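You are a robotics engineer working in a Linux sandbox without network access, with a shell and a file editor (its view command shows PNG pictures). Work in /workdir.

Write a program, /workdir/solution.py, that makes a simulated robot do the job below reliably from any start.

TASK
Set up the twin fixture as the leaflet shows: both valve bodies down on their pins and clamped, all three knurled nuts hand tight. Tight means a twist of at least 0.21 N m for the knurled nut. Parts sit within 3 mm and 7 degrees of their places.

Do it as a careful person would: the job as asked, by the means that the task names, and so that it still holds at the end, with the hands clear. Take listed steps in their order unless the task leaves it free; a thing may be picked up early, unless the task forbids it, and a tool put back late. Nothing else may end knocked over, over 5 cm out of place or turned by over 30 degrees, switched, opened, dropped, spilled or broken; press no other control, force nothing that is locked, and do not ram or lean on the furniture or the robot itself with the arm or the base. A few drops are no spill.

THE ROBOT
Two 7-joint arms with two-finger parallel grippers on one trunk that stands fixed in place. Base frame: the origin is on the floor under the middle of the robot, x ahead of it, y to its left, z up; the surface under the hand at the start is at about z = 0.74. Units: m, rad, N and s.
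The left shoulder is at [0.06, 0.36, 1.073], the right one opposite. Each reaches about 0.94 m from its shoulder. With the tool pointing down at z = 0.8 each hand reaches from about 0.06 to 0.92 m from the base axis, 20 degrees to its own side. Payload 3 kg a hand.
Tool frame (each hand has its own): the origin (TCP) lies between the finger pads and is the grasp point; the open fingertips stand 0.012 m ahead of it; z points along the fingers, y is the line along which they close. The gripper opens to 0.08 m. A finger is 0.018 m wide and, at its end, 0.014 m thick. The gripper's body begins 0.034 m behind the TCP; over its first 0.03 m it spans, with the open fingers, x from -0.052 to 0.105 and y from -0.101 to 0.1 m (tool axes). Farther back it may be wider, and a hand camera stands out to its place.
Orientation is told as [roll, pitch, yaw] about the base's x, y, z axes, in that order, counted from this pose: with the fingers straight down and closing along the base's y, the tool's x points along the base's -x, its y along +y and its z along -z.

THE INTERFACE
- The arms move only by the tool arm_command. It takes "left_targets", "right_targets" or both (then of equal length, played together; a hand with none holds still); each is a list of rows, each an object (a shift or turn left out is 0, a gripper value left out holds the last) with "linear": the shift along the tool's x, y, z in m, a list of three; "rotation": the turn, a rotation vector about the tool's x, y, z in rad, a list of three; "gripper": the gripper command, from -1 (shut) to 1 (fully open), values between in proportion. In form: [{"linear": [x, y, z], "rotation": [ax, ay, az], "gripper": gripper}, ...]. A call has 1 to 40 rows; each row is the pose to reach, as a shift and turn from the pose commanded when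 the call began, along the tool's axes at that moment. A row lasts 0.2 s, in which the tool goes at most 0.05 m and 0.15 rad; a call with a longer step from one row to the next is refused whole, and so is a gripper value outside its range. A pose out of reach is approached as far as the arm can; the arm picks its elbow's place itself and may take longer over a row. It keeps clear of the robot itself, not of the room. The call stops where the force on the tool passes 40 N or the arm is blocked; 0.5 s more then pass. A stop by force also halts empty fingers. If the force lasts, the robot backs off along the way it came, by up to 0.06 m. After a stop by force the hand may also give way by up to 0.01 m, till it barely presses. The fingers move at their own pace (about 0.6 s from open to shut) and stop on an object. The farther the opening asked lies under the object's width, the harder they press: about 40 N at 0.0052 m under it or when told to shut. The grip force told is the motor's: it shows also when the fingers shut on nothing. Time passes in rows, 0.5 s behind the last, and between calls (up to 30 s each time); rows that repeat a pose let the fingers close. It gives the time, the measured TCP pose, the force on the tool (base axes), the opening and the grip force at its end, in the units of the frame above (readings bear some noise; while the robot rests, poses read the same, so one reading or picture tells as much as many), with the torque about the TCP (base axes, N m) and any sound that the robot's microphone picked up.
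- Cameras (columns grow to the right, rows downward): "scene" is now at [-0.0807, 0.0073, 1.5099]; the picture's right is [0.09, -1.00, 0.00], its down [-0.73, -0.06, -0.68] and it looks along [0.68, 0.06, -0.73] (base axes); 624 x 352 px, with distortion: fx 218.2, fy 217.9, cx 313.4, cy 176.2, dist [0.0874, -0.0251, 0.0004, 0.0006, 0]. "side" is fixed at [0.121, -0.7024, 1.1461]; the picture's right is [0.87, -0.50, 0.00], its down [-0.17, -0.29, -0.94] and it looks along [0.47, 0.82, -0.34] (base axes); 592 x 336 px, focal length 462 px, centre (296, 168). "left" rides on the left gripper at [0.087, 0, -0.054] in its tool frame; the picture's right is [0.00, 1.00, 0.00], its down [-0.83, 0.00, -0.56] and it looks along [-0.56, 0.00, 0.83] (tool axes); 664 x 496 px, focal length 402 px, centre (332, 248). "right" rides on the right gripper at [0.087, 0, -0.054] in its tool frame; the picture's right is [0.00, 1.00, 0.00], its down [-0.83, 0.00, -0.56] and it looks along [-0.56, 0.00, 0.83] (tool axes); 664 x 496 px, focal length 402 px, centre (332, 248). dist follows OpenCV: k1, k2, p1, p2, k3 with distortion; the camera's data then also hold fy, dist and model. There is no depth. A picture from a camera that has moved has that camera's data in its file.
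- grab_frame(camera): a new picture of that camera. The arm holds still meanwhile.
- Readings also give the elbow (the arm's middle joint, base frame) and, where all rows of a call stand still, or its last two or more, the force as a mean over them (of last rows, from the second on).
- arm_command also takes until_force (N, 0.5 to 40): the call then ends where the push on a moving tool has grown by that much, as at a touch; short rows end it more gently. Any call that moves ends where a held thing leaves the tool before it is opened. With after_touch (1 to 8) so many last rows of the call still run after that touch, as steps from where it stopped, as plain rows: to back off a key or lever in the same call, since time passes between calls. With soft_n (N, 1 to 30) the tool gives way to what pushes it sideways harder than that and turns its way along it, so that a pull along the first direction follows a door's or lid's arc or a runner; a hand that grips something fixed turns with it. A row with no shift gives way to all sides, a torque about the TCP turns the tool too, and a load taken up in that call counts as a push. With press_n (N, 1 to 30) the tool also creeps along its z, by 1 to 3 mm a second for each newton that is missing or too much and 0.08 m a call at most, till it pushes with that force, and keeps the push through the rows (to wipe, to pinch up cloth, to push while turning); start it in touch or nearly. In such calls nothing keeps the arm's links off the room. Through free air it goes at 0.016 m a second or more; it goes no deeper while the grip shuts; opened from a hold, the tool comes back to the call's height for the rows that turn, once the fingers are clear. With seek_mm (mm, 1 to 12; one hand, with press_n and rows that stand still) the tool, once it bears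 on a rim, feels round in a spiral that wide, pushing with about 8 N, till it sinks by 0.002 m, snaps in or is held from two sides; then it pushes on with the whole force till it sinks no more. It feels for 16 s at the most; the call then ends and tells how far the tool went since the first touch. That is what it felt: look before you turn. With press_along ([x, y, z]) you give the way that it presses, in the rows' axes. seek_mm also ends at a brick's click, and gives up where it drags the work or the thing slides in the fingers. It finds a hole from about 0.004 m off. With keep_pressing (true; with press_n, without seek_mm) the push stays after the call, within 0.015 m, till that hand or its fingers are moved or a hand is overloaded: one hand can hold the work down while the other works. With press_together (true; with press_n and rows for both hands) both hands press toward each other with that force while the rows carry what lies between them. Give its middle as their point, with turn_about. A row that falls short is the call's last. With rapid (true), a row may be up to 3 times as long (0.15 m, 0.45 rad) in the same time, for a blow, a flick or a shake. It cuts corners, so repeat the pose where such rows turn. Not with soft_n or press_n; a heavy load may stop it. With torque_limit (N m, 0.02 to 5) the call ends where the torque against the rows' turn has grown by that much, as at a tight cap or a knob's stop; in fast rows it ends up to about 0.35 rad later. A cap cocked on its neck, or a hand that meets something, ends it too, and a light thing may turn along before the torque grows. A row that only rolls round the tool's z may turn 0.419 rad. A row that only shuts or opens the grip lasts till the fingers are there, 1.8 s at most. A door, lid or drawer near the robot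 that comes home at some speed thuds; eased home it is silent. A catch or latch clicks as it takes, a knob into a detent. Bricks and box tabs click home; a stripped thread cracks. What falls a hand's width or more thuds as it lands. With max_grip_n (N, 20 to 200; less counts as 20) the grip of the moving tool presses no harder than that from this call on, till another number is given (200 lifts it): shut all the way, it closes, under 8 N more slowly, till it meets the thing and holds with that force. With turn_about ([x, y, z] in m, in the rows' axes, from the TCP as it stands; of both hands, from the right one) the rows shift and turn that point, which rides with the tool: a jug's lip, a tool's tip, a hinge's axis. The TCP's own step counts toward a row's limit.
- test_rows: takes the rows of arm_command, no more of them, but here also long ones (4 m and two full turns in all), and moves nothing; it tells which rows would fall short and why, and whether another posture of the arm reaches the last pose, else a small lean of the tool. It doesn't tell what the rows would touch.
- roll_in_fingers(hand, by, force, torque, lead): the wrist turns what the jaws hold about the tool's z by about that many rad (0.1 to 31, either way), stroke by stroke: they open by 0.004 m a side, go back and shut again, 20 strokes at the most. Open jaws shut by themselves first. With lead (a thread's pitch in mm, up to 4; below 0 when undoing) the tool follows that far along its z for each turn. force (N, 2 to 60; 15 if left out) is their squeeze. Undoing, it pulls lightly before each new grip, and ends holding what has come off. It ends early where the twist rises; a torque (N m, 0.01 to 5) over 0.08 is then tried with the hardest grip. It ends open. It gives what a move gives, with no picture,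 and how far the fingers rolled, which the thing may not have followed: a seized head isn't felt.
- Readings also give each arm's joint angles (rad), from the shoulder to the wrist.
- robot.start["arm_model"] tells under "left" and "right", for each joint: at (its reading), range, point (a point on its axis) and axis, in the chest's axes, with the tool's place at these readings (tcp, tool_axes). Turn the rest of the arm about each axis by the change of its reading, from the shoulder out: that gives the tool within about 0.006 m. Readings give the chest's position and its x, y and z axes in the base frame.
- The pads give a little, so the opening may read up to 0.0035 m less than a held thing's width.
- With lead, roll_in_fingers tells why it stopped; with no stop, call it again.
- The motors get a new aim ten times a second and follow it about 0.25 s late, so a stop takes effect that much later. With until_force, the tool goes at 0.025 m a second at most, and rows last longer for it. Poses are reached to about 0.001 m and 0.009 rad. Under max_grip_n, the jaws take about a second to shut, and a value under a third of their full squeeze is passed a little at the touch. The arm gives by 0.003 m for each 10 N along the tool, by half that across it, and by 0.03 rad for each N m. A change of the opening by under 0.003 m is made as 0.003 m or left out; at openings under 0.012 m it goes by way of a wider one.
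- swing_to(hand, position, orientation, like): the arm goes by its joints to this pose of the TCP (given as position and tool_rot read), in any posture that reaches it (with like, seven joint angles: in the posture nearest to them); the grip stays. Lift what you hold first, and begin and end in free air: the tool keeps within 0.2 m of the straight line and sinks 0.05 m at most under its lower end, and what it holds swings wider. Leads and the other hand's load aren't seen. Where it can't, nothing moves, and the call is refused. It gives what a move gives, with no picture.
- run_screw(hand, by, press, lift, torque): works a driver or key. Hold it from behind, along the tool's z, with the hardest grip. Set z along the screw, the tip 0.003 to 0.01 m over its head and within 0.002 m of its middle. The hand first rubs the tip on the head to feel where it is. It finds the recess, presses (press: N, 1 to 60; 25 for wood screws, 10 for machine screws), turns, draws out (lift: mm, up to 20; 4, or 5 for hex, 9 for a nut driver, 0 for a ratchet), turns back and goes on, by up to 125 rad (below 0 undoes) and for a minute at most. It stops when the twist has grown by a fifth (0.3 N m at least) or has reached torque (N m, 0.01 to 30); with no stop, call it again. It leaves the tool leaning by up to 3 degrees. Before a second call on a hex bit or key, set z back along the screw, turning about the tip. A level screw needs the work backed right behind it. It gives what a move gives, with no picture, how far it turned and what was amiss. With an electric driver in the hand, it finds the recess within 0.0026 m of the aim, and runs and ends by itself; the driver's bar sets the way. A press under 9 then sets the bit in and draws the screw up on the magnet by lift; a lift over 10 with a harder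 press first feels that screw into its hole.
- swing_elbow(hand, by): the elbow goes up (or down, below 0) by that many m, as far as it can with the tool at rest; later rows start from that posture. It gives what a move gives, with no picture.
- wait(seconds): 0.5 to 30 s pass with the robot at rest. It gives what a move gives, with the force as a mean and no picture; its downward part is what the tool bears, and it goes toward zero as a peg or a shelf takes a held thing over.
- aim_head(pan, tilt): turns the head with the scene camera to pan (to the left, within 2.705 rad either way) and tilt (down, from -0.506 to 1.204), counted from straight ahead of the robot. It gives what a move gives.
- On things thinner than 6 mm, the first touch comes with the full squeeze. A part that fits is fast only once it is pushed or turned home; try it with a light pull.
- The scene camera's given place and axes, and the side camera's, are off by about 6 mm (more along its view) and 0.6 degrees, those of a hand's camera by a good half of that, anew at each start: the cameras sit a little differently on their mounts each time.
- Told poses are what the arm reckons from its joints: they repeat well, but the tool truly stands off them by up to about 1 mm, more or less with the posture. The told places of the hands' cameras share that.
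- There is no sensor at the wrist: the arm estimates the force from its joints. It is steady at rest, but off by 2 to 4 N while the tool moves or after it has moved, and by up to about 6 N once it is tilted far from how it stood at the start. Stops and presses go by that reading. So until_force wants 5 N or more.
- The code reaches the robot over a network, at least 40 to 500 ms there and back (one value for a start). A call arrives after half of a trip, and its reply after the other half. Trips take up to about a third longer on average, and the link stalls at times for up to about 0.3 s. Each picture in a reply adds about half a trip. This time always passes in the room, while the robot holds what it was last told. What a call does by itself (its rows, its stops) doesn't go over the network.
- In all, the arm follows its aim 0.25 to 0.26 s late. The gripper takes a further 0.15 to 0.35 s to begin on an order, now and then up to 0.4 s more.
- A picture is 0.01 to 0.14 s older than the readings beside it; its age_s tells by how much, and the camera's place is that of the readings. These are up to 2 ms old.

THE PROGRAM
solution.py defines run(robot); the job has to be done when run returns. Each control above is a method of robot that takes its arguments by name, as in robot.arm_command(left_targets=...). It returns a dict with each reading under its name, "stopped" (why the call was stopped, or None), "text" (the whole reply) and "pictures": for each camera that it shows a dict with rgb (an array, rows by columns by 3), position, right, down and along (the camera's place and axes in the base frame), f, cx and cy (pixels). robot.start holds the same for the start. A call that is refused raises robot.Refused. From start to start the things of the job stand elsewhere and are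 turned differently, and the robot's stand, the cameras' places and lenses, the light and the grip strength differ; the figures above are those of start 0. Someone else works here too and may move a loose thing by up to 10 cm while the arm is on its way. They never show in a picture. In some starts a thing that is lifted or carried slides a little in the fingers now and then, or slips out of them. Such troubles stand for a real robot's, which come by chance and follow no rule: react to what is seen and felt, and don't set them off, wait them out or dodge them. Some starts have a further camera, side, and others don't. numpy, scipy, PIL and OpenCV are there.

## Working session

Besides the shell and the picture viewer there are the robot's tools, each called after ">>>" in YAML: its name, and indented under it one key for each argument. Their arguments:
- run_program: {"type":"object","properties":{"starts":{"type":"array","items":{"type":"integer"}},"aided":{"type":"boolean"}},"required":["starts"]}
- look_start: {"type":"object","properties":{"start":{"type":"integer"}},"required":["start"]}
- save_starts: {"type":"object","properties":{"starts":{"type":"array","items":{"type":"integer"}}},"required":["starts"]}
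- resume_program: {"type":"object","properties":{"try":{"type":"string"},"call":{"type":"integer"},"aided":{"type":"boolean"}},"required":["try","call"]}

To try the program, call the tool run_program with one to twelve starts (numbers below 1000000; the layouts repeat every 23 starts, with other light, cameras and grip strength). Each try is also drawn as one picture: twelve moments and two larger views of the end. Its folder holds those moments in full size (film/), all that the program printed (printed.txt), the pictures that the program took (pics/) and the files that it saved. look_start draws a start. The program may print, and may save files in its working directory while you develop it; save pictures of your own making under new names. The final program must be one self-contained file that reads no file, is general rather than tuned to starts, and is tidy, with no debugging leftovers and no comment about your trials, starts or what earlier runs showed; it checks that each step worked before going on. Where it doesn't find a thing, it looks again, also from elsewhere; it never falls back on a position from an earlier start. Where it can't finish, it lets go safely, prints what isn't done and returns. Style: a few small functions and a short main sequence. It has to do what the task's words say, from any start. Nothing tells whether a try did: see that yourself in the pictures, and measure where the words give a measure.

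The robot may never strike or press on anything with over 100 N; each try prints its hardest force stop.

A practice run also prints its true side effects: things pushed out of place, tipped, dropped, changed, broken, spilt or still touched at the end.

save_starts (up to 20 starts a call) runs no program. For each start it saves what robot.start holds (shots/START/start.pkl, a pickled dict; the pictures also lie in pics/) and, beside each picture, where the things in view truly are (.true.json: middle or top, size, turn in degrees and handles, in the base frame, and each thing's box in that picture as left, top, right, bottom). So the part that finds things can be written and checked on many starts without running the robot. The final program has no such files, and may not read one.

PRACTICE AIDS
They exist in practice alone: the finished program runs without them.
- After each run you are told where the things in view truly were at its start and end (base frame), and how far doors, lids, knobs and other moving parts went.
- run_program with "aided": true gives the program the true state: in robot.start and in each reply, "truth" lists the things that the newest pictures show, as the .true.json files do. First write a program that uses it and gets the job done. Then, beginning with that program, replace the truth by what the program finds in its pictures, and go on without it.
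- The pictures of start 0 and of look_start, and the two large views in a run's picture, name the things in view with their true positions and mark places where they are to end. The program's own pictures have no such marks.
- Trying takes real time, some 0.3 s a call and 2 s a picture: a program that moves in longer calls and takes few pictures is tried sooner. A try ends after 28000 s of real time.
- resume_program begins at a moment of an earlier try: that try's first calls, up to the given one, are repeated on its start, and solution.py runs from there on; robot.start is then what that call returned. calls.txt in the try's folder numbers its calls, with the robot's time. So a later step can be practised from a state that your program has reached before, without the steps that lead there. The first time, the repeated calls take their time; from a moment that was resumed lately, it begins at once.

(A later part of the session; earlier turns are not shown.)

```bash
cd /workdir; ls; wc -l src/*; cat build.sh
```

```text
__pycache__
ba0.py
ba1.py
brief.py
build.sh
dev
lib0.py
meas.py
mm.py
mont.py
off.py
pics
runs
shots
slips.py
solution.py
src
start0
survey_collect.py
t1.py
t10.py
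t11.py
t12.py
t13.py
t14.py
t15.py
t16.py
t17.py
t18.py
t19.py
t2.py
t20.py
t21.py
t22.py
t23.py
t24.py
t25.py
t26.py
t27.py
t28.py
t29.py
t3.py
t30.py
t31.py
t4.py
t5.py
t6.py
t7.py
t8.py
t9.py
tab.py
tmp
  226 src/a_core.py
  313 src/b_vision.py
  110 src/c_bench.py
  182 src/d_arm.py
  148 src/e_plan.py
  283 src/f_job.py
 1262 total
#!/bin/bash
# usage: build.sh dev/x.py  (dev build) | build.sh (final)
cd /workdir
if [ -z "$1" ]; then cat src/[a-f]_*.py > solution.py; else cat src/[a-f]_*.py dev/spy.py "$@" > solution.py; fi
python3 -m py_compile solution.py && wc -l solution.py
```

```bash
cd /workdir; cat src/a_core.py src/b_vision.py
```

```text
"""Sets up the twin fixture in the leaflet's order: pins, valve bodies, heel posts, clamps, washers, nuts.

Parts are found by fitting their outlines in the hand cameras, which are first calibrated on the fixture's
holes. Poses are 4 x 4 matrices in the base frame; a part's own origin is the middle of its foot.
"""
from collections import namedtuple
from dataclasses import dataclass
from functools import cache, cached_property
from itertools import combinations, cycle, product

import cv2
import numpy as np
from scipy.ndimage import map_coordinates
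from scipy.optimize import least_squares
from scipy.spatial.transform import Rotation

MM = 0.001
QUARTER = np.pi / 2
inv, norm = np.linalg.inv, np.linalg.norm


class Failed(Exception):
    """A step did not work out."""


# ---------------------------------------------------------------- poses

def shift(x=0.0, y=0.0, z=0.0):
    pose = np.eye(4)
    pose[:3, 3] = x, y, z
    return pose


def turn(x=0.0, y=0.0, z=0.0):
    pose = np.eye(4)
    pose[:3, :3] = cv2.Rodrigues(np.array([x, y, z], float))[0]
    return pose


def twist(six):
    return shift(*six[:3]) @ turn(*six[3:6])


def apply(pose, points):
    return points @ pose[:3, :3].T + pose[:3, 3]


def rotvec(pose):
    return Rotation.from_matrix(pose[:3, :3]).as_rotvec()


def about(point, motion):
    return shift(*point) @ motion @ shift(*-np.asarray(point))


def raised(pose, height):
    return shift(z=height) @ pose


def heading(vector):
    return np.arctan2(vector[..., 1], vector[..., 0])


def apart(pose, other):
    """How far two poses are apart; a turn counts by what it does about 0.1 m from its axis."""
    return norm((pose - other) * [0.07, 0.07, 0.07, 1], axis=(-2, -1))


def wrap(angle):
    return (angle + np.pi) % (2 * np.pi) - np.pi


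def spins(count):
    return np.array([turn(z=2 * np.pi * i / count) for i in range(count)])


SAME, DOWN = np.eye(4), turn(y=np.pi)


def tool_pose(point, yaw, pitch=0.0):
    """The tool at a point; a positive pitch raises its camera."""
    return shift(*point) @ turn(z=yaw) @ turn(y=pitch) @ DOWN


# ---------------------------------------------------------------- the things (sizes in mm)

def ring(diameter, z, x=0, y=0):
    angles = np.linspace(0, 2 * np.pi, 32, endpoint=False)
    return MM * np.c_[x + diameter / 2 * np.cos(angles), y + diameter / 2 * np.sin(angles), np.full(32, z)]


def lathe(*profile, y=0):
    return np.vstack([ring(*step, y=y) for step in profile])


def prism(width, *profile):
    return MM * np.array([[x, y, z] for x, z in profile for y in (-width / 2, width / 2)])


def block(length, width, low, high):
    return prism(width, *product((-length / 2, length / 2), (low, high)))


def lattice(*axes):
    return MM * np.array(list(product(*axes)))


def bores(low, high, *holes):
    return [(ring(d, z, x, y), way) for d, x, y in holes for z, way in ((high, 1), (low, -1))]


FLIPPED, ON_END, ON_SIDE = turn(x=np.pi), turn(y=-QUARTER), turn(x=QUARTER)


@dataclass(eq=False)
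class Kind:
    name: str
    solids: list                # convex pieces
    marks: list = ()            # flat outlines, each with the way it faces (+1 up, -1 down)
    grips: list = ()            # best first: the axis to close along, the width, the spot's x and z, its depth in the jaws
    entry: float = 0            # how far above its seat it first meets the fixture
    colour: str = ''
    hue: float = 0              # how far its edges show in hue rather than in brightness
    shiny: bool = False         # its sides mirror the bench, so only its marks show
    tumbles: tuple = ()         # the other ways it can lie than upright
    symmetry: int = 0           # like turns about its axis; 0 if round
    reversible: bool = False    # both ends are alike

    def __post_init__(self):
        self.points = np.vstack(self.solids)
        self.cloud = lattice(*np.linspace(self.points.min(0), self.points.max(0), 6).T / MM)
        self.height = self.points[:, 2].max()
        self.middle = np.array([0, 0, self.height / 2])


X, Y, Z = turn(z=QUARTER), SAME, turn(x=QUARTER)
PIN = Kind('locating pin',
           [lathe((5.6, 0), (7.9, 2.3), (7.9, 12)), lathe((17, 12), (17.9, 12.5), (17.9, 21.5), (17, 22)),
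            lathe((7.9, 22), (7.9, 31.7), (5.6, 34))],
           grips=[(Y, 7.9, 0, 30, 7), (Y, 7.9, 0, 32, 7), (Y, 17.9, 0, 21, 8.5), (Y, 7.9, 0, 32, 9), (Z, 34, 4, 17, 6)],
           entry=12, colour='yellow', hue=0.75, tumbles=(ON_END,), reversible=True)
POST = Kind('heel post',
            [lathe((6.4, 0), (7.8, 1), (7.8, 12)), lathe((15.7, 12), (15.7, 41.8)), lathe((6, 42), (6, 47), (4, 49))],
            grips=[(Y, 15.7, 0, 32, 7), (Y, 15.7, 0, 32, 10), (Y, 15.7, 0, 31, 11.5), (Y, 15.7, 0, 20, 7), (Z, 49, 4, 24.5, 6)],
            entry=12, colour='red', tumbles=(ON_END,))
BODY = Kind('valve body', [block(70, 50, 0, 20)],
            [(block(69.8, 49.8, 19.9, 19.9), 1)] + bores(0, 20, (8.6, -22, 0), (8.6, 22, 0), (12, 0, -12), (12, 0, 12)),
            grips=[(Y, 50, 0, 11, 7), (X, 70, 0, 11, 7), (Y, 50, 15, 11, 7)], entry=12, shiny=True, symmetry=2)
STRAP = Kind('strap clamp', [prism(25.6, (-35, 0), (-35, 12), (19, 12), (35, 5.2), (35, 0))],
             bores(0, 12, (9.4, 7, 0), (7, -23, 0)),
             grips=[(Y, 25.6, 0, 7, 7), (Y, 25.6, 0, 8, 10), (Y, 25.6, -24, 8, 8), (Y, 25.6, 20, 8, 8),
                    (X, 70, 0, 4, 9.5), (X, 70, 0, 4, 13), (Z, 12, -8, 6, 5)],
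             entry=26, colour='blue', hue=0.5, tumbles=(FLIPPED, ON_SIDE, inv(ON_SIDE)), symmetry=1)
BRIDGE = Kind('bridge clamp', [block(47.7, 25.7, 5.2, 17), block(28.5, 25.7, 0, 5.2)], bores(0, 17, (9.4, 0, 0)),
              grips=[(Y, 25.7, 0, 11, 7.5), (Y, 25.7, 0, 11, 11), (Y, 25.7, 14, 11, 8), (X, 47.7, 0, 11, 7.5), (Z, 17, 0, 8.5, 5)],
              entry=31, colour='yellow', hue=0.5, tumbles=(FLIPPED, ON_SIDE, ON_END), symmetry=2)
WASHER = Kind('washer', [lathe((22.8, 0.4), (22.8, 4.6))], bores(0.6, 4.4, (9, 0, 0)),
              grips=[(Y, 22.8, 0, 2.5, 8), (Y, 22.8, 0, 2.5, 10.3), (Y, 22.8, 4, 2.5, 10.3)], entry=9, reversible=True)
NUT = Kind('knurled nut', [lathe((18, 0), (18, 8)), lathe((29.6, 8.5), (29.6, 18.5))], bores(1, 17.8, (7.8, 0, 0)),
           grips=[(Y, 29.6, 0, 13.5, 4.5), (Y, 29.6, 0, 13.5, 8), (Y, 29.6, 0, 13.5, 11), (Z, 18.5, 0, 9.2, 7)],
           entry=2, colour='dark', tumbles=(FLIPPED, ON_END))
KINDS = (PIN, BODY, POST, BRIDGE, STRAP, WASHER, NUT)

# The fixture's origin is the middle of its top; its y runs along the studs.
HOLES = [(8.3, 0, y) for y in (-134, -72, -28, 28, 72, 134)]
SCREWS = [(12.8, x, y) for x in (-40, 40) for y in (-148, 148)]
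STUDS = (-104, 0, 104)
PLATE = Kind('fixture', [block(112, 324, -20, 0)] + [lathe((9, 0), (9, 56), y=y) for y in STUDS],
             [(ring(d, 0, x, y), 1) for d, x, y in HOLES + SCREWS], shiny=True)

# The white strips behind the open fingers' pads, on the side that the camera sees, in the tool's frame turned ACROSS.
BACKING = Kind('fingertips', [block(18, 108, -9, 9)],
               [(apply(shift(-1.5 * MM, y * MM), block(15.6, 4.6, 9.2, 9.2)), 1) for y in (-51.6, 51.6)], shiny=True)
ACROSS = turn(y=QUARTER)

# The leaflet's steps: each part with its seat on the fixture (y, z and turn).
STEPS = ([(PIN, y, -12, 0) for y in (-72, -28, 28, 72)] + [(BODY, y, 10, QUARTER) for y in (-50.6, 50.6)]
         + [(POST, y, -12, 0) for y in (-134, 134)]
         + [(BRIDGE, 0, 25, QUARTER), (STRAP, -111, 30, QUARTER), (STRAP, 111, 30, -QUARTER)]
         + [(WASHER, y, 42, 0) for y in STUDS] + [(NUT, y, 47, 0) for y in STUDS])

# A washer is let go on its stud and a nut is set on the stud's tip, so far above their seats.
LET_GO = {WASHER: 5 * MM, NUT: 7.8 * MM}

# The leaflet leans back from the front edge of its foot; the washers wait on a board's pegs.
LEAFLET = [apply(shift(x * MM), block(10, 432, 0, min(8 + 1.75 * x, 265))) for x in range(2, 200, 10)]
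PEGS = (-60, 0, 60)
BOARD = [block(62, 196, 0, 12)] + [lathe((20, 0), (20, 20.5), y=y) for y in PEGS]


@dataclass(eq=False)
class Part:
    kind: Kind
    pose: np.ndarray
    score: float = 1.0

    @property
    def middle(self):
        return apply(self.pose, self.kind.middle)

    @property
    def solids(self):
        return [apply(self.pose, solid) for solid in self.kind.solids]

    @property
    def foot(self):
        return np.r_[self.middle[:2], apply(self.pose, self.kind.points)[:, 2].min()]

    def distance(self, other):
        return norm(self.middle - other.middle)

    def lean(self, other):
        """The angle between the two poses, as far as it shows."""
        axes = (self.pose[:3, :3] * other.pose[:3, :3]).sum(0)
        upward = abs(axes[2]) if self.kind.reversible else axes[2]
        forward = (1, axes[0], abs(axes[0]))[self.kind.symmetry]
        return np.arccos(np.clip(min(upward, forward), -1, 1))

    def matches(self, other, distance=4 * MM, angle=0.3):
        return self.kind is other.kind and self.distance(other) < distance and self.lean(other) < angle


def resting(kind, attitude, point):
    """The pose of a part that lies on a level top with its middle over the point."""
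    pose = attitude @ shift(*-kind.middle)
    return shift(point[0], point[1], point[2] - apply(pose, kind.points)[:, 2].min()) @ pose


# ---------------------------------------------------------------- pictures

CAMERA = np.array([[0, -0.8268, -0.5625, 0.0867], [1, 0, 0, 0], [0, -0.5625, 0.8268, -0.0538], [0, 0, 0, 1]])
ON_BENCH = (0.02, 0.02, 0, 0, 0, 0.3)


def disc(size):
    return cv2.getStructuringElement(cv2.MORPH_ELLIPSE, (size, size))


def hull(pixels):
    return cv2.convexHull(pixels.astype(np.float32))


def paint(image, pixels, value=1):
    cv2.fillConvexPoly(image, np.round(hull(pixels) * 16).astype(np.int32), value, shift=4)


def pad_boxes(width):
    """The two fingertips at an opening, in the tool's frame."""
    return [apply(shift(y=side * (width / 2 + 7 * MM)), block(18, 14, -6, 12)) for side in (-1, 1)]


@dataclass
class Calibration:
    mount: np.ndarray           # how the camera sits off its told place on the hand
    base: np.ndarray            # how the arm's reckoning is off the other arm's
    bench_colour: np.ndarray = None


class View:
    """A picture of a hand's camera, taken with the fingers this wide apart."""

    def __init__(self, picture, width, calibration):
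        axes = np.array([picture['right'], picture['down'], picture['along']]).T
        self.told = shift(*picture['position']) @ turn(*Rotation.from_matrix(axes).as_rotvec())
        self.rgb = cv2.GaussianBlur(np.asarray(picture['rgb'], np.float32), (0, 0), 0.7)
        self.f, self.centre = picture['f'], np.array([picture['cx'], picture['cy']]) - 0.5
        self.size = np.array(self.rgb.shape[1::-1])
        self.width = width
        self.correct(calibration)

    def correct(self, calibration):
        self.tool, self.camera = calibration.base @ self.told @ inv(CAMERA), calibration.base @ self.told @ calibration.mount
        self.to_camera, self.eye, self.calibration = inv(self.camera), self.camera[:3, 3], calibration

    def project(self, points):
        local = apply(self.to_camera, np.atleast_2d(points))
        return self.centre + self.f * local[:, :2] / np.maximum(local[:, 2:], 0.01)

    def on_level(self, pixels, z):
        """Where the rays through these pixels meet the height z."""
        pixels = np.atleast_2d(pixels)
        rays = np.c_[(pixels - self.centre) / self.f, np.ones(len(pixels))] @ self.camera[:3, :3].T
        return self.eye + rays * (z - self.eye[2]) / np.minimum(rays[:, 2:], -0.01)

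    def shows(self, pixels, margin=3):
        return ((pixels > margin) & (pixels < self.size - 1 - margin)).all(axis=1)

    def cover(self, solids):
        """The mask of the pixels that these convex solids take up."""
        mask = np.zeros(self.rgb.shape[:2], np.uint8)
        for solid in solids:
            paint(mask, self.project(solid))
        return mask

    @cached_property
    def free(self):
        """The mask of the pixels that the fingers leave free."""
        pads = pad_boxes(self.width)
        roots = [np.vstack([pad[::2], pad + [0, np.sign(pad[0, 1]) * 14 * MM, -30 * MM]]) for pad in pads]
        return 1 - cv2.dilate(self.cover([apply(self.tool, solid) for solid in pads + roots]), disc(13))

    def sees(self, points):
        pixels = self.project(points)
        return self.shows(pixels, 0).all() and self.free[tuple(pixels.astype(int).T[::-1])].all()

    @cached_property
    def masks(self):
        """The pixels sorted by their colour against the bench's own green."""
        image = cv2.GaussianBlur(self.rgb, (0, 0), 0.8) / self.calibration.bench_colour + 0.02
        red, light, blue = image[..., 0] / image[..., 1], image[..., 1], image[..., 2] / image[..., 1]
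        masks = {'red': (red > 2.0) & (blue > 0.7), 'yellow': (blue < 0.84) & (red > 1.08), 'blue': blue > 1.38}
        plain = ~(masks['red'] | masks['yellow'] | masks['blue'])
        masks['dark'] = plain & ((blue > 1.055) & (light < 1.3) | (light < 0.36))
        masks['bench'] = plain & (red < 1.12) & (abs(blue - 1) < 0.08) & (light > 0.3)
        return {name: cv2.morphologyEx(mask.astype(np.uint8), cv2.MORPH_CLOSE, disc(3)) & self.free for name, mask in masks.items()}


def outline(view, kind, pose):
    """Points along the edges that a part shows, with the edges' normals in the picture."""
    eye = apply(inv(pose), view.eye)
    solids = [] if kind.shiny else kind.solids
    shapes = [apply(pose, s) for s in solids + [m for m, way in kind.marks if way * (eye[2] - m[0, 2]) > 0.015]]
    flat = [view.project(shape) for shape in shapes]
    points, normals = [np.empty((0, 3))], [np.empty((0, 2))]
    for index, (shape, pixels) in enumerate(zip(shapes, flat)):
        loop = cv2.convexHull(pixels.astype(np.float32), returnPoints=False).ravel()
        loop = np.r_[loop, loop[0]]
        steps = np.diff(pixels[loop], axis=0)
        lengths = np.r_[0, np.cumsum(norm(steps, axis=1))]
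        at = np.linspace(0, lengths[-1], int(np.clip(lengths[-1] / 2, 12, 150)), endpoint=False)
        along = steps[np.searchsorted(lengths, at, 'right').clip(1, len(steps)) - 1]
        spots = np.c_[tuple(np.interp(at, lengths, shape[loop, axis]) for axis in range(3))]
        others = [hull(flat[i]) for i in range(len(solids)) if i != index and index < len(solids)]
        free = [all(cv2.pointPolygonTest(h, tuple(p), True) < -0.7 for h in others) for p in view.project(spots)]
        points.append(spots[free])
        normals.append((along[:, ::-1] * [1, -1] / (norm(along, axis=1, keepdims=True) + 1e-9))[free])
    return np.vstack(points), np.vstack(normals)


def hidden(view, points, boxes):
    """Which points lie behind any of the boxes, which are square to the tool."""
    to_tool = inv(view.tool)
    eye, rays = apply(to_tool, view.eye), (points - view.eye) @ to_tool[:3, :3].T + 1e-12
    behind = np.zeros(len(points), bool)
    for box in boxes:
        near, far = np.sort([(box.min(0) - 0.4 * MM - eye) / rays, (box.max(0) + 0.4 * MM - eye) / rays], axis=0)
        behind |= (near.max(1) < far.min(1)) & (near.max(1) < 1)
    return behind


def edges(view, kind, pose, reach):
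    """For each outline point in sight: the point, its normal, the nearest strong edge, and whether there is one."""
    points, normals = outline(view, kind, pose)
    pixels = view.project(points)
    seen = view.shows(pixels) & ((kind is BACKING) | ~hidden(view, points, pad_boxes(view.width)))
    points, normals, pixels = points[seen], normals[seen], pixels[seen]
    offsets = np.arange(-reach - 0.5, reach + 0.6, 0.25)
    probes = pixels[:, None] + offsets[:, None] * normals[:, None]
    colours = np.stack([map_coordinates(view.rgb[..., c], probes.T[::-1], order=1, mode='nearest').T for c in range(3)], -1)
    light = colours.sum(2, keepdims=True) + 30
    shades = np.dstack([(1 - kind.hue) * colours / np.sqrt(light.mean(1, keepdims=True)), 27 * kind.hue * colours / light])
    slope = norm(shades[:, 4:] - shades[:, :-4], axis=2)
    offsets = offsets[2:-2]
    best = (slope * np.exp(-0.5 * (offsets / reach) ** 2)).argmax(1)
    peak = slope[np.arange(len(best)), best]
    weights = np.maximum(slope - 0.7 * peak[:, None], 0) * (abs(offsets - offsets[best, None]) <= 1.5)
    found = (weights * offsets).sum(1) / (weights.sum(1) + 1e-9)
    return points, normals, pixels + found[:, None] * normals, (peak > 0.3) & (abs(found) < reach - 0.3)


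def fit(views, kind, pose, slack=ON_BENCH, axes=SAME, reaches=(5, 3, 2)):
    """Moves a pose till its outline lies on the pictures' edges; gives it and the share of the outline that does.

    slack is how far it may be off along and about the given axes.
    """
    frame = shift(*apply(pose, kind.middle)) @ turn(*rotvec(axes))
    slack, moved = np.array(slack, float), np.zeros(6)
    posed = lambda six: frame @ twist(six) @ inv(frame) @ pose
    for reach in reaches:
        found = [(view, *edges(view, kind, posed(moved), reach)) for view in views]
        to_part, sharp = inv(posed(moved)), np.concatenate([entry[4] for entry in found])
        if sharp.sum() < 12:
            return pose, 0.0

        def misses(six):
            motion = posed(six) @ to_part
            return np.concatenate([((v.project(apply(motion, p)) - q) * n).sum(1) for v, p, n, q, _ in found])[sharp]

        miss = misses(moved)
        slopes = np.array([(misses(moved + 1e-5 * unit) - miss) / 1e-5 * s for unit, s in zip(np.eye(6), slack)]).T
        step, so_far = np.zeros(6), moved / np.maximum(slack, 1e-12)
        for scale in np.geomspace(reach / 2, 0.5, 6):
            weighted = slopes.T * 0.2 / (1 + ((miss + slopes @ step) / scale) ** 2)
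            step = -np.linalg.solve(weighted @ slopes + np.eye(6), weighted @ miss + so_far)
        moved = moved + step * slack
    return posed(moved), float((abs(misses(moved)) < 0.8).sum() / len(sharp))


def spots(view, contrasts=(0.66,)):
    """The middles of the small, round, dark spots in a picture: holes and screw heads."""
    grey, found = view.rgb.mean(2) + 1, []
    against = grey / cv2.morphologyEx(grey, cv2.MORPH_CLOSE, disc(31))
    for contrast in contrasts:
        for contour in cv2.findContours((against < contrast).astype(np.uint8), cv2.RETR_LIST, cv2.CHAIN_APPROX_NONE)[0]:
            if len(contour) >= 8:
                middle, (short, long), _ = cv2.fitEllipse(contour)
                oval = cv2.contourArea(contour) > 0.68 * short * long and 2.5 < short and long < min(45, 3 * short)
                if oval and all(norm(np.subtract(middle, other)) > 1.5 for other in found):
                    found.append(middle)
    return np.reshape(found, (-1, 2))


def find_plate(view, z):
    """The fixture's pose at about this height that explains most dark spots in a picture, and about how many."""
    pattern, marks, best = MM * np.array([(x, y, 0) for _, x, y in HOLES + SCREWS]), spots(view), (None, 0)
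    for holes in (view.on_level(marks, z + off * MM) for off in range(-12, 13, 4)):
        for (a, b), (c, d) in product(combinations(holes[np.argsort(holes[:, 1])], 2), combinations(pattern[:len(HOLES)], 2)):
            if abs(norm(b - a) - (d - c)[1]) < 2 * MM:
                pose = shift(*(a + b) / 2) @ turn(z=heading(b - a) - QUARTER) @ shift(*-(c + d) / 2)
                misses = norm(apply(pose, pattern)[:, None] - holes, axis=2).min(1)
                best = max(best, (pose, np.exp(-(misses / (4 * MM)) ** 2).sum()), key=lambda entry: entry[1])
    return best


def landmarks(view, kind, pose, slack, reaches):
    """If a thing shows near this pose: the view, and points on the thing's edges with their normals and pixels."""
    pose, score = fit([view], kind, pose, np.repeat(slack, 3), reaches=reaches)
    points, normals, pixels, sharp = edges(view, kind, pose, 2)
    return [(view, apply(inv(pose), points[sharp]), normals[sharp], pixels[sharp])] if score > 0.45 else []


def solve_mount(views, plate):
    """The camera mount and the fixture's pose that agree best with these pictures of its holes and of the fingertips."""
    def fixture(x):
        return plate @ twist([*x[6:9], 0, 0, x[9]])

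    def misses(x):
        for view in views:
            view.correct(Calibration(twist(x[:6]), SAME))
        seen = [(fixture(x), *entry) for entry in holes] + [(entry[0].tool @ ACROSS, *entry) for entry in tips]
        return np.concatenate([((view.project(apply(pose, p)) - q) * n).sum(1) for pose, view, p, n, q in seen] + [x[:6] * 100])

    x = np.zeros(10)
    for anchors in ([], views[::3], views[::3]):
        tips = sum((landmarks(view, BACKING, view.tool @ ACROSS, (2 * MM, 0), (8, 4, 2)) for view in anchors), [])
        found = [(view, *find_plate(view, plate[2, 3])) for view in views]
        holes = sum((landmarks(view, PLATE, pose, (5 * MM, 0.02), (5, 3, 2)) for view, pose, count in found
                     if count > 4 and apart(pose, plate) < 0.04), [])
        if len(holes) < 3:
            raise Failed('the fixture shows in too few pictures to calibrate on')
        x = least_squares(misses, x, loss='soft_l1', f_scale=0.5, x_scale=MM).x
        error = np.median(abs(misses(x)))
    if error > 0.8:
        raise Failed('the camera could not be calibrated')
    return twist(x[:6]), fixture(x)


def bench_colour(views, fixture):
    points = apply(fixture, lattice(range(-220, 120, 20), range(-500, 500, 20), [-20]))
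    points = points[abs(apply(inv(fixture), points)[:, :2] / [0.09, 0.2]).max(1) > 1]
    return np.median([view.rgb[tuple(view.project(point)[0, ::-1].astype(int))]
                      for view in views for point in points if view.sees(point)], axis=0)


# ---------------------------------------------------------------- finding parts

def blob_guesses(view, kind, contour, z, bears):
    """For each way a part can lie, the pose whose shape is most like a blob of its colour."""
    x, y, width, height = cv2.boundingRect(contour)
    corner = np.array([x - width // 2, y - height // 2])
    blob = cv2.fillPoly(np.zeros((2 * height, 2 * width), np.uint8), [contour - corner], 1)
    middle = np.argwhere(blob).mean(0)[::-1] + corner

    def likeness(pose):
        shape = np.zeros_like(blob)
        for solid in kind.solids:
            paint(shape, view.project(apply(pose, solid)) - corner)
        return (shape & blob).sum() / (shape | blob).sum()

    for rest in (SAME, *kind.tumbles):
        level = apply(resting(kind, rest, (0, 0, z)), kind.middle)[2]
        point = np.r_[view.on_level(middle, level)[0, :2], z]
        if bears(point) and likeness(resting(kind, rest, point)) > 0.15:
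            turns = 1 if kind.symmetry == 0 and abs(rest[2, 2]) > 0.9 else 24
            pose = max((resting(kind, spin @ rest, point) for spin in spins(turns)), key=likeness)
            if likeness(pose) > 0.5:
                yield pose
                if turns > 1 and not kind.reversible:
                    yield about(point, turn(z=np.pi)) @ pose


def guesses(view, kind, marks, ground, z, bears):
    """Rough poses on a top at height z, from coloured blobs and from holes."""
    if kind.colour:
        for contour in cv2.findContours(view.masks[kind.colour] & ground, cv2.RETR_EXTERNAL, cv2.CHAIN_APPROX_SIMPLE)[0]:
            if 60 < cv2.contourArea(contour) < 40000:
                yield from blob_guesses(view, kind, contour, z, bears)
    holes = view.on_level(marks, z + kind.height - MM) * [1, 1, 0] + [0, 0, z]
    holes = holes[bears(holes)]
    if kind in (WASHER, NUT):
        yield from (shift(*hole) for hole in holes)
    if kind is BODY:
        for (a, b), (spacing, yaw) in product(combinations(holes, 2), ((44 * MM, 0), (24 * MM, QUARTER))):
            if abs(norm(b - a) - spacing) < 2 * MM and (norm(holes - (a + b) / 2, axis=1) < 24 * MM).sum() >= 3:
                yield shift(*(a + b) / 2) @ turn(z=heading(b - a) + yaw)


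def colour_match(view, part):
    """How well a part's shape agrees with the patch of its colour, from 0 to 1."""
    if not part.kind.colour:
        return 1.0
    shape = view.cover(part.solids) & view.free
    patch = view.masks[part.kind.colour] & cv2.dilate(shape, np.ones((2 * int(np.sqrt(shape.sum()) / 6) + 1,) * 2))
    return min(1.0, (shape & patch).sum() / max((shape | patch).sum(), 1) / (0.6 if part.kind is NUT else 0.85))


def sighting(view, kind, pose):
    """Fits a guess to a picture and scores it; a part is upright unless it clearly isn't."""
    if not view.sees(apply(pose, kind.middle)) or colour_match(view, Part(kind, pose)) < 0.3:
        return Part(kind, pose, 0.0)
    part = Part(kind, *fit([view], kind, pose, reaches=(5, 3, 2) if kind.colour else (2.5, 2)))
    part.score *= colour_match(view, part) * (1.0 if pose[2, 2] > 0.9 else 0.9)
    return part


def vote(views, seen):
    """The parts that the pictures agree on, best first; each explains away other sightings of its pixels."""
    def support(part):
        scores = [max((other.score for other in found if part.matches(other)), default=0) for found in seen]
        return sum(scores) / sum(score > 0 or view.sees(apply(part.pose, part.kind.points)) for view, score in zip(views, scores))

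    parts = []
    while any(seen):
        best = max((part for found in seen for part in found), key=lambda part: support(part) + 0.01 * part.score)
        parts.append(Part(best.kind, best.pose, support(best)))
        shapes = [hull(view.project(np.vstack(best.solids))) for view in views]
        seen = [[part for part in found if cv2.pointPolygonTest(shape, tuple(view.project(part.middle)[0]), True) < -3]
                for view, shape, found in zip(views, shapes, seen)]
    return [part for part in parts if part.score > 0.25]
```

```bash
cd /workdir; cat src/c_bench.py src/d_arm.py
```

```text
# ---------------------------------------------------------------- the bench

CELL, CORNER, CELLS = 2 * MM, np.array([0.1, -0.9]), (540, 940)
LEVELS = np.array([0, 12, 20.5]) * MM               # of the tops that a part can lie on, above the bench
WORK_AREA = apply(shift(x=0.055), block(600, 1320, -20, -20))
Maps = namedtuple('Maps', 'tight roomy wide brink')     # things' heights with three margins; the bench's edge zone


def cells(points):
    index = np.clip(np.round((points[..., :2] - CORNER) / CELL).astype(int), 0, np.array(CELLS) - 1)
    return index[..., 0], index[..., 1]


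def relief(solids):
    """A map of the solids' heights."""
    heights = np.zeros(CELLS, np.float32)
    for solid in sorted(solids, key=lambda solid: solid[:, 2].max()):
        paint(heights, ((solid[:, :2] - CORNER) / CELL)[:, ::-1], solid[:, 2].max())
    return heights


def chart(views, z):
    """A map of where something else than the bare bench shows, from 0 to 1."""
    grid = np.c_[CORNER + CELL * np.indices(CELLS).reshape(2, -1).T, np.full(np.prod(CELLS), z)]
    seen, bare = np.zeros((2, *CELLS), np.float32)
    for view in views:
        pixels = view.project(grid).astype(np.float32).reshape(*CELLS, 2)
        seen += cv2.remap(view.free, pixels, None, cv2.INTER_NEAREST)
        bare += cv2.remap(view.masks['bench'], pixels, None, cv2.INTER_NEAREST)
    return np.clip(1.5 - 3 * bare / np.maximum(seen, 1), 0, 1)


def find_shape(covered, area, shape, surround, yaws, z):
    """The pose of the patch in the area that is most like a shape with bare bench round it."""
    reach = int(norm(surround, axis=1).max() / CELL) + 1
    best = (0.0, None)
    for yaw in np.radians(yaws):
        inner, outer = np.zeros((2, 2 * reach + 1, 2 * reach + 1), np.float32)
        for mask, corners in ((inner, shape), (outer, surround)):
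            paint(mask, apply(turn(z=yaw), corners)[:, 1::-1] / CELL + reach)
        rim = outer * (1 - inner)
        likeness = cv2.filter2D(covered, -1, inner / inner.sum() - rim / rim.sum()) * area
        point = CORNER + CELL * np.array(np.unravel_index(likeness.argmax(), CELLS))
        best = max(best, (likeness.max(), shift(*point, z) @ turn(z=yaw)), key=lambda entry: entry[0])
    return [best[1]] if best[0] > 0.45 else []


class Bench:
    """What stands where: the fixture, the leaflet, the parts, and the heights of all else."""

    def __init__(self, fixture, views, placed):
        self.fixture, self.z = fixture, fixture[2, 3] - 20 * MM
        self.area = relief([apply(fixture, WORK_AREA)]) > 0
        self.loose, self.placed = [], placed
        plate = relief(Part(PLATE, fixture).solids[:1])
        covered = chart(views, self.z) * (plate == 0)
        leaflets = find_shape(covered, self.area, lattice((0, 36), (-212, 212), [0]), lattice((-12, 36), (-232, 232), [0]), range(-30, 31), self.z)
        if not leaflets:
            raise Failed('the leaflet is not in sight')
        boards = find_shape(covered, self.area, block(50, 184, 0, 0), block(74, 208, 0, 0), range(-90, 90, 2), self.z)
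        self.leaflet = [apply(pose, solid) for pose in leaflets for solid in LEAFLET]
        known = np.maximum(plate, relief(self.leaflet + [apply(pose, solid) for pose in boards for solid in BOARD]))
        self.ground = np.maximum(known, self.z)
        self.notice(views)
        pegs = [Part(WASHER, pose @ shift(0, y * MM, LEVELS[-1]), 0.3) for pose in boards for y in PEGS]
        if self.lacks(WASHER):
            self.loose += [peg for peg in pegs if not any(peg.matches(part, 15 * MM) for part in self.loose)]
        explained = cv2.dilate(np.maximum(known, relief(self.solids())), disc(9)) > 0
        clutter = cv2.morphologyEx(((covered > 0.5) & ~explained).astype(np.uint8), cv2.MORPH_OPEN, disc(11))
        self.ground = np.maximum(self.ground, cv2.dilate(clutter, disc(3)) * np.float32(self.z + LEVELS[-1]))

    def solids(self, without=None):
        return [solid for part in [Part(PLATE, self.fixture)] + self.loose + self.placed if part is not without for solid in part.solids]

    def heights(self, without=None):
        heights = np.maximum(self.ground, relief(self.solids(without)))
        brink = cv2.dilate(np.uint8(~self.area), np.ones((71, 71)))
        return Maps(*(cv2.dilate(heights, margin) for margin in (disc(3), disc(7), np.ones((41, 41)))), brink)

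    def bears(self, points):
        """Whether a part can lie at these points."""
        return self.area[cells(points)] & (abs(self.ground[cells(points)] - points[..., 2]) < 2 * MM)

    def lacks(self, kind):
        return sum(part.kind is kind for part in self.loose + self.placed) < sum(step[0] is kind for step in STEPS)

    def of(self, kind):
        return [part for part in self.loose if part.kind is kind]

    def forget(self, *parts):
        self.loose = [part for part in self.loose if not any(part.matches(other, 15 * MM, np.inf) for other in parts)]

    def sightings(self, view, expected=()):
        """The loose parts that one picture may show."""
        ground = view.free & (1 - view.cover(self.leaflet + [solid for part in self.placed for solid in part.solids]))
        marks = spots(view, (0.5, 0.65, 0.8))
        marks = marks[map_coordinates(ground, marks.T[::-1], order=0) > 0]
        tried = [sighting(view, kind, pose) for kind, z in product(KINDS, self.z + LEVELS)
                 for pose in guesses(view, kind, marks, ground, z, self.bears)]
        tried += [sighting(view, part.kind, part.pose) for part in expected]
        return [part for part in tried if part.score > 0.45]

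    def notice(self, views):
        """Adds the loose parts in these pictures that aren't known yet."""
        for part in vote(views, [self.sightings(view) for view in views]):
            new = all(other.distance(part) > 15 * MM for other in self.of(part.kind))
            if new and (part.score > 0.65 or self.lacks(part.kind)):
                self.loose.append(part)


# ---------------------------------------------------------------- the arms

OPEN = 80 * MM
FINGER = np.vstack([lattice((-9, 0, 9), ys, [z]) for ys, z in (((0, 7, 14), 12), ([17], -6), ([20], -18), ([27], -34))])
HAND = np.vstack([lattice(np.linspace(-16, 16, 4), np.linspace(-102, 102, 15), [-34]),
                  lattice((-27, 27), np.linspace(-102, 102, 15), (-45, -70, -95)),
                  lattice((-52, -40), (-30, -15, 0, 15, 30), (-41, -61, -81)),
                  lattice((45, 65, 85), (-45, -30, -15, 0, 15, 30, 45), [-44]),
                  lattice([106], (-45, -30, -15, 0, 15, 30, 45), (-66, -85)),
                  ring(176, -110)[::2], ring(176, -135)[::2]])
UPPER_ARM, FOREARM, WRIST, WRIST_OFFSET, WRIST_RADIUS = 0.327, 0.393, 0.207, 0.088, 0.075
ASIDES = (SAME, shift(-0.16), shift(-0.08), shift(-0.02, 0.07), shift(-0.02, -0.07))      # of a way's corners
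READINGS = ('position', 'tool_rot', 'width', 'wrist_torque')


def yaw_of(poses):
    return heading(poses[..., 1]) - QUARTER


def gaps(poses, points, heights):
    """For each pose, the least height of its points above the map."""
    world = points @ poses[..., :3, :3].swapaxes(-1, -2) + poses[..., None, :3, 3]
    return (world[..., 2] - heights[cells(world)]).min(-1)


class Hand:
    """An arm with its gripper and camera."""

    def __init__(self, robot, name):
        self.robot, self.name, self.side = robot, name, 1 if name == 'left' else -1
        self.shoulder = robot.start['chest position'] + np.array([0.06, 0.36 * self.side, 0])
        self.home = tool_pose((0.35, 0.58 * self.side, 1.08), 0)
        self.calibration, self.shunned = Calibration(SAME, SAME), []
        self.note(robot.start)

    def note(self, reply):
        """Takes in a reply's readings; gives the reason if the call was stopped."""
        position, angles, self.width, self.torque = (reply[f'{self.name}_{key}'] for key in READINGS)
        attitude = turn(*Rotation.from_euler('xyz', angles).as_rotvec())
        self.pose = self.reading = self.calibration.base @ shift(*position) @ attitude @ DOWN
        return reply['stopped']

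    def look(self):
        view = View(self.robot.grab_frame(camera=self.name)['pictures'][self.name], self.width, self.calibration)
        self.pose = view.tool
        return view

    def calibrate(self, mount, base, views, fixture):
        self.calibration, self.pose = Calibration(mount, base), base @ inv(self.calibration.base) @ self.pose
        for view in views:
            view.correct(self.calibration)
        self.calibration.bench_colour = bench_colour(views, fixture)

    def holds(self, width):
        return -3.5 * MM < self.width - width < 1.5 * MM

    # What the arm can do

    def bearing(self, poses):
        """The yaw at which the wrist's roll is in the middle of its range."""
        return heading(poses[..., :3, 3] - self.shoulder) - self.side * np.pi / 4

    def wrist(self, poses):
        """The places of the last joint and of the forearm's end."""
        along = poses[..., :3, 2]
        joint = poses[..., :3, 3] - WRIST * along
        across = np.cross(along, np.cross(self.shoulder - joint, along))
        return joint, joint + WRIST_OFFSET * across / norm(across, axis=-1, keepdims=True)

    def stretch(self, poses):
        return norm(self.wrist(poses)[1] - self.shoulder, axis=-1)

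    def strain(self, poses):
        """How awkward the poses are for this arm; infinite where it can't take them."""
        stretch, lean = self.stretch(poses), np.arccos(np.clip(-poses[..., 2, 2], -1, 1))
        roll = abs(wrap(yaw_of(poses) - self.bearing(poses)))
        able = (stretch > 0.22) & (stretch < 0.715) & (lean < 1.15) & (roll < 2.6)
        able &= (abs(poses[..., 2, 1]) < 0.15) & (self.side * poses[..., 1, 3] > -0.28)
        for pose in self.shunned:
            able &= apart(poses, pose) > 0.025
        cost = 3 * lean * (1 + lean) + ((roll + 0.5 * lean) / 2.2) ** 4 + 2500 * np.maximum(stretch - 0.68, 0) ** 2
        return np.where(able, cost + 6 * self.bent_back(poses), np.inf)

    def bent_back(self, poses):
        """Whether the wrist has to bend outward from the forearm to about its limit."""
        line = self.wrist(poses)[1] - self.shoulder
        length = norm(line, axis=-1)
        forearm = np.arccos(np.minimum((FOREARM ** 2 + length ** 2 - UPPER_ARM ** 2) / (2 * FOREARM * length), 1))
        return np.arccos((line * poses[..., :3, 2]).sum(-1) / length) < forearm - 0.33

    def room(self, poses, openings, finger_map, maps):
        """How far the fingers, and the rest of the hand, are above what lies under them."""
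        finger = FINGER + np.multiply.outer(openings, [0, 0.5, 0])[..., None, :]
        wrist = np.stack(self.wrist(poses), -2)
        wrist = (wrist[..., 2] - WRIST_RADIUS - maps.wide[cells(wrist)]).min(-1)
        return (gaps(poses, np.concatenate([finger, finger * [1, -1, 1]], -2), finger_map),
                np.minimum(gaps(poses, HAND, maps.roomy), wrist))

    def reaches(self, *corners):
        rows = self.rows(self.sweep([self.pose, *corners], 0.2, 0.6))
        return 'fall short' not in self.robot.test_rows(**rows)['text']

    # Moves

    def sweep(self, corners, step, angle=0.13):
        """The poses along straight lines between the corners, with the wrist's roll kept in its range."""
        def state(pose):
            yaw = self.bearing(pose) + wrap(yaw_of(pose) - self.bearing(pose))
            return np.r_[pose[:3, 3], yaw, rotvec(turn(z=-yaw) @ pose @ DOWN)]

        poses = []
        for start, end in zip(map(state, corners), map(state, corners[1:])):
            way = end - start
            count = int(max(norm(way[:3]) / step, (abs(way[3]) + norm(way[4:])) / angle)) + 1
            poses += [shift(*s[:3]) @ turn(z=s[3]) @ turn(*s[4:]) @ DOWN for s in np.linspace(start, end, count + 1)[1:]]
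        return poses

    def rows(self, poses, opening=None):
        grip = {} if opening is None else {'gripper': float(np.clip(2 * opening / OPEN - 1, -1, 1))}
        rows, turned = [], np.zeros(3)
        for step in inv(self.pose) @ np.array(poses):
            short = rotvec(step)
            turned = min(short, short * (1 - 2 * np.pi / max(norm(short), 1e-9)), key=lambda way: norm(way - turned))
            rows.append({'linear': step[:3, 3].tolist(), 'rotation': turned.tolist(), **grip})
        return {f'{self.name}_targets': rows}

    def play(self, poses, opening=None, **options):
        """Plays a row for each pose; gives the reason if the arm was stopped."""
        for first in range(0, len(poses), 40):
            some = poses[first:first + 40]
            stopped = self.note(self.robot.arm_command(**self.rows(some, opening), **options))
            if stopped or apart(self.reading, some[-1]) > 10 * MM:
                return stopped or 'the arm fell short'
            if apart(self.reading, some[-1]) < 2.5 * MM:
                self.pose = some[-1]
        return None

    def move(self, *corners, opening=None, step=0.045):
        """Goes through free air."""
        stopped = self.play(self.sweep([self.pose, *corners], step), opening)
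        if stopped:
            raise Failed(stopped)

    def feel(self, *corners, step=2 * MM, force=8):
        """Goes slowly; tells whether it stopped at a touch."""
        return bool(self.play(self.sweep([self.pose, *corners], step), until_force=force))

    def grip(self, opening):
        self.play([self.pose], opening, max_grip_n=40)

    def route(self, corners, maps, load, opening):
        """The cost and the poses of a way that climbs over things in ramps; a load is kept low and over bare bench."""
        poses = np.array([corners[0], *self.sweep(corners, 14 * MM, 0.064)])
        gap, under = np.min(self.room(poses, opening, maps.roomy, maps), 0), cells(poses[:, :3, 3])
        if load is None:
            lift, toll = np.maximum(20 * MM - gap, 0), 0
        else:
            lift = 12 * MM - np.minimum(gap, gaps(poses, load, maps.roomy))
            toll = 2 * (maps.roomy[under] - maps.roomy.min()) + 0.03 * maps.brink[under] + 0.5 * (poses[:, 2, 3] + lift - maps.roomy.min())
        way = np.r_[0, np.cumsum(norm(np.diff(poses[:, :2, 3], axis=0), axis=1))]
        poses[:, 2, 3] = (poses[:, 2, 3] + lift - np.maximum(abs(way - way[:, None]) - 15 * MM, 0)).max(1)
        return (0.02 + toll + (self.stretch(poses) > 0.715)) @ np.gradient(way) + 0.1 * poses[:, 2, 3].max(), poses

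    def travel(self, end, maps, load=None, opening=None):
        """Goes up, over and down to a pose, round things where that pays; a load is carried gently."""
        ways = ([self.pose, first @ self.pose, last @ end, end] for first, last in product(ASIDES[:2 if load is None else None], repeat=2))
        routes = (self.route(corners, maps, load, max(self.width, opening or 0)) for corners in ways)
        poses = min(routes, key=lambda route: route[0])[1]
        if load is None:
            self.move(*poses[::2], poses[-1], end, opening=opening)
        else:
            self.move(*poses, end, step=21 * MM)

    def lookout(self, point, distance, pitch, yaw):
        """The pose from which the camera looks at a point, or as near to that as the arm reaches."""
        pose = tool_pose(point, yaw * self.side, pitch) @ shift(*-apply(CAMERA, np.array([0, 0, distance])))
        inward = (self.shoulder - point) * [1, 1, 0]
        while self.stretch(pose) > 0.69:
            pose = shift(*5 * MM * inward / norm(inward)) @ pose
        return pose
```

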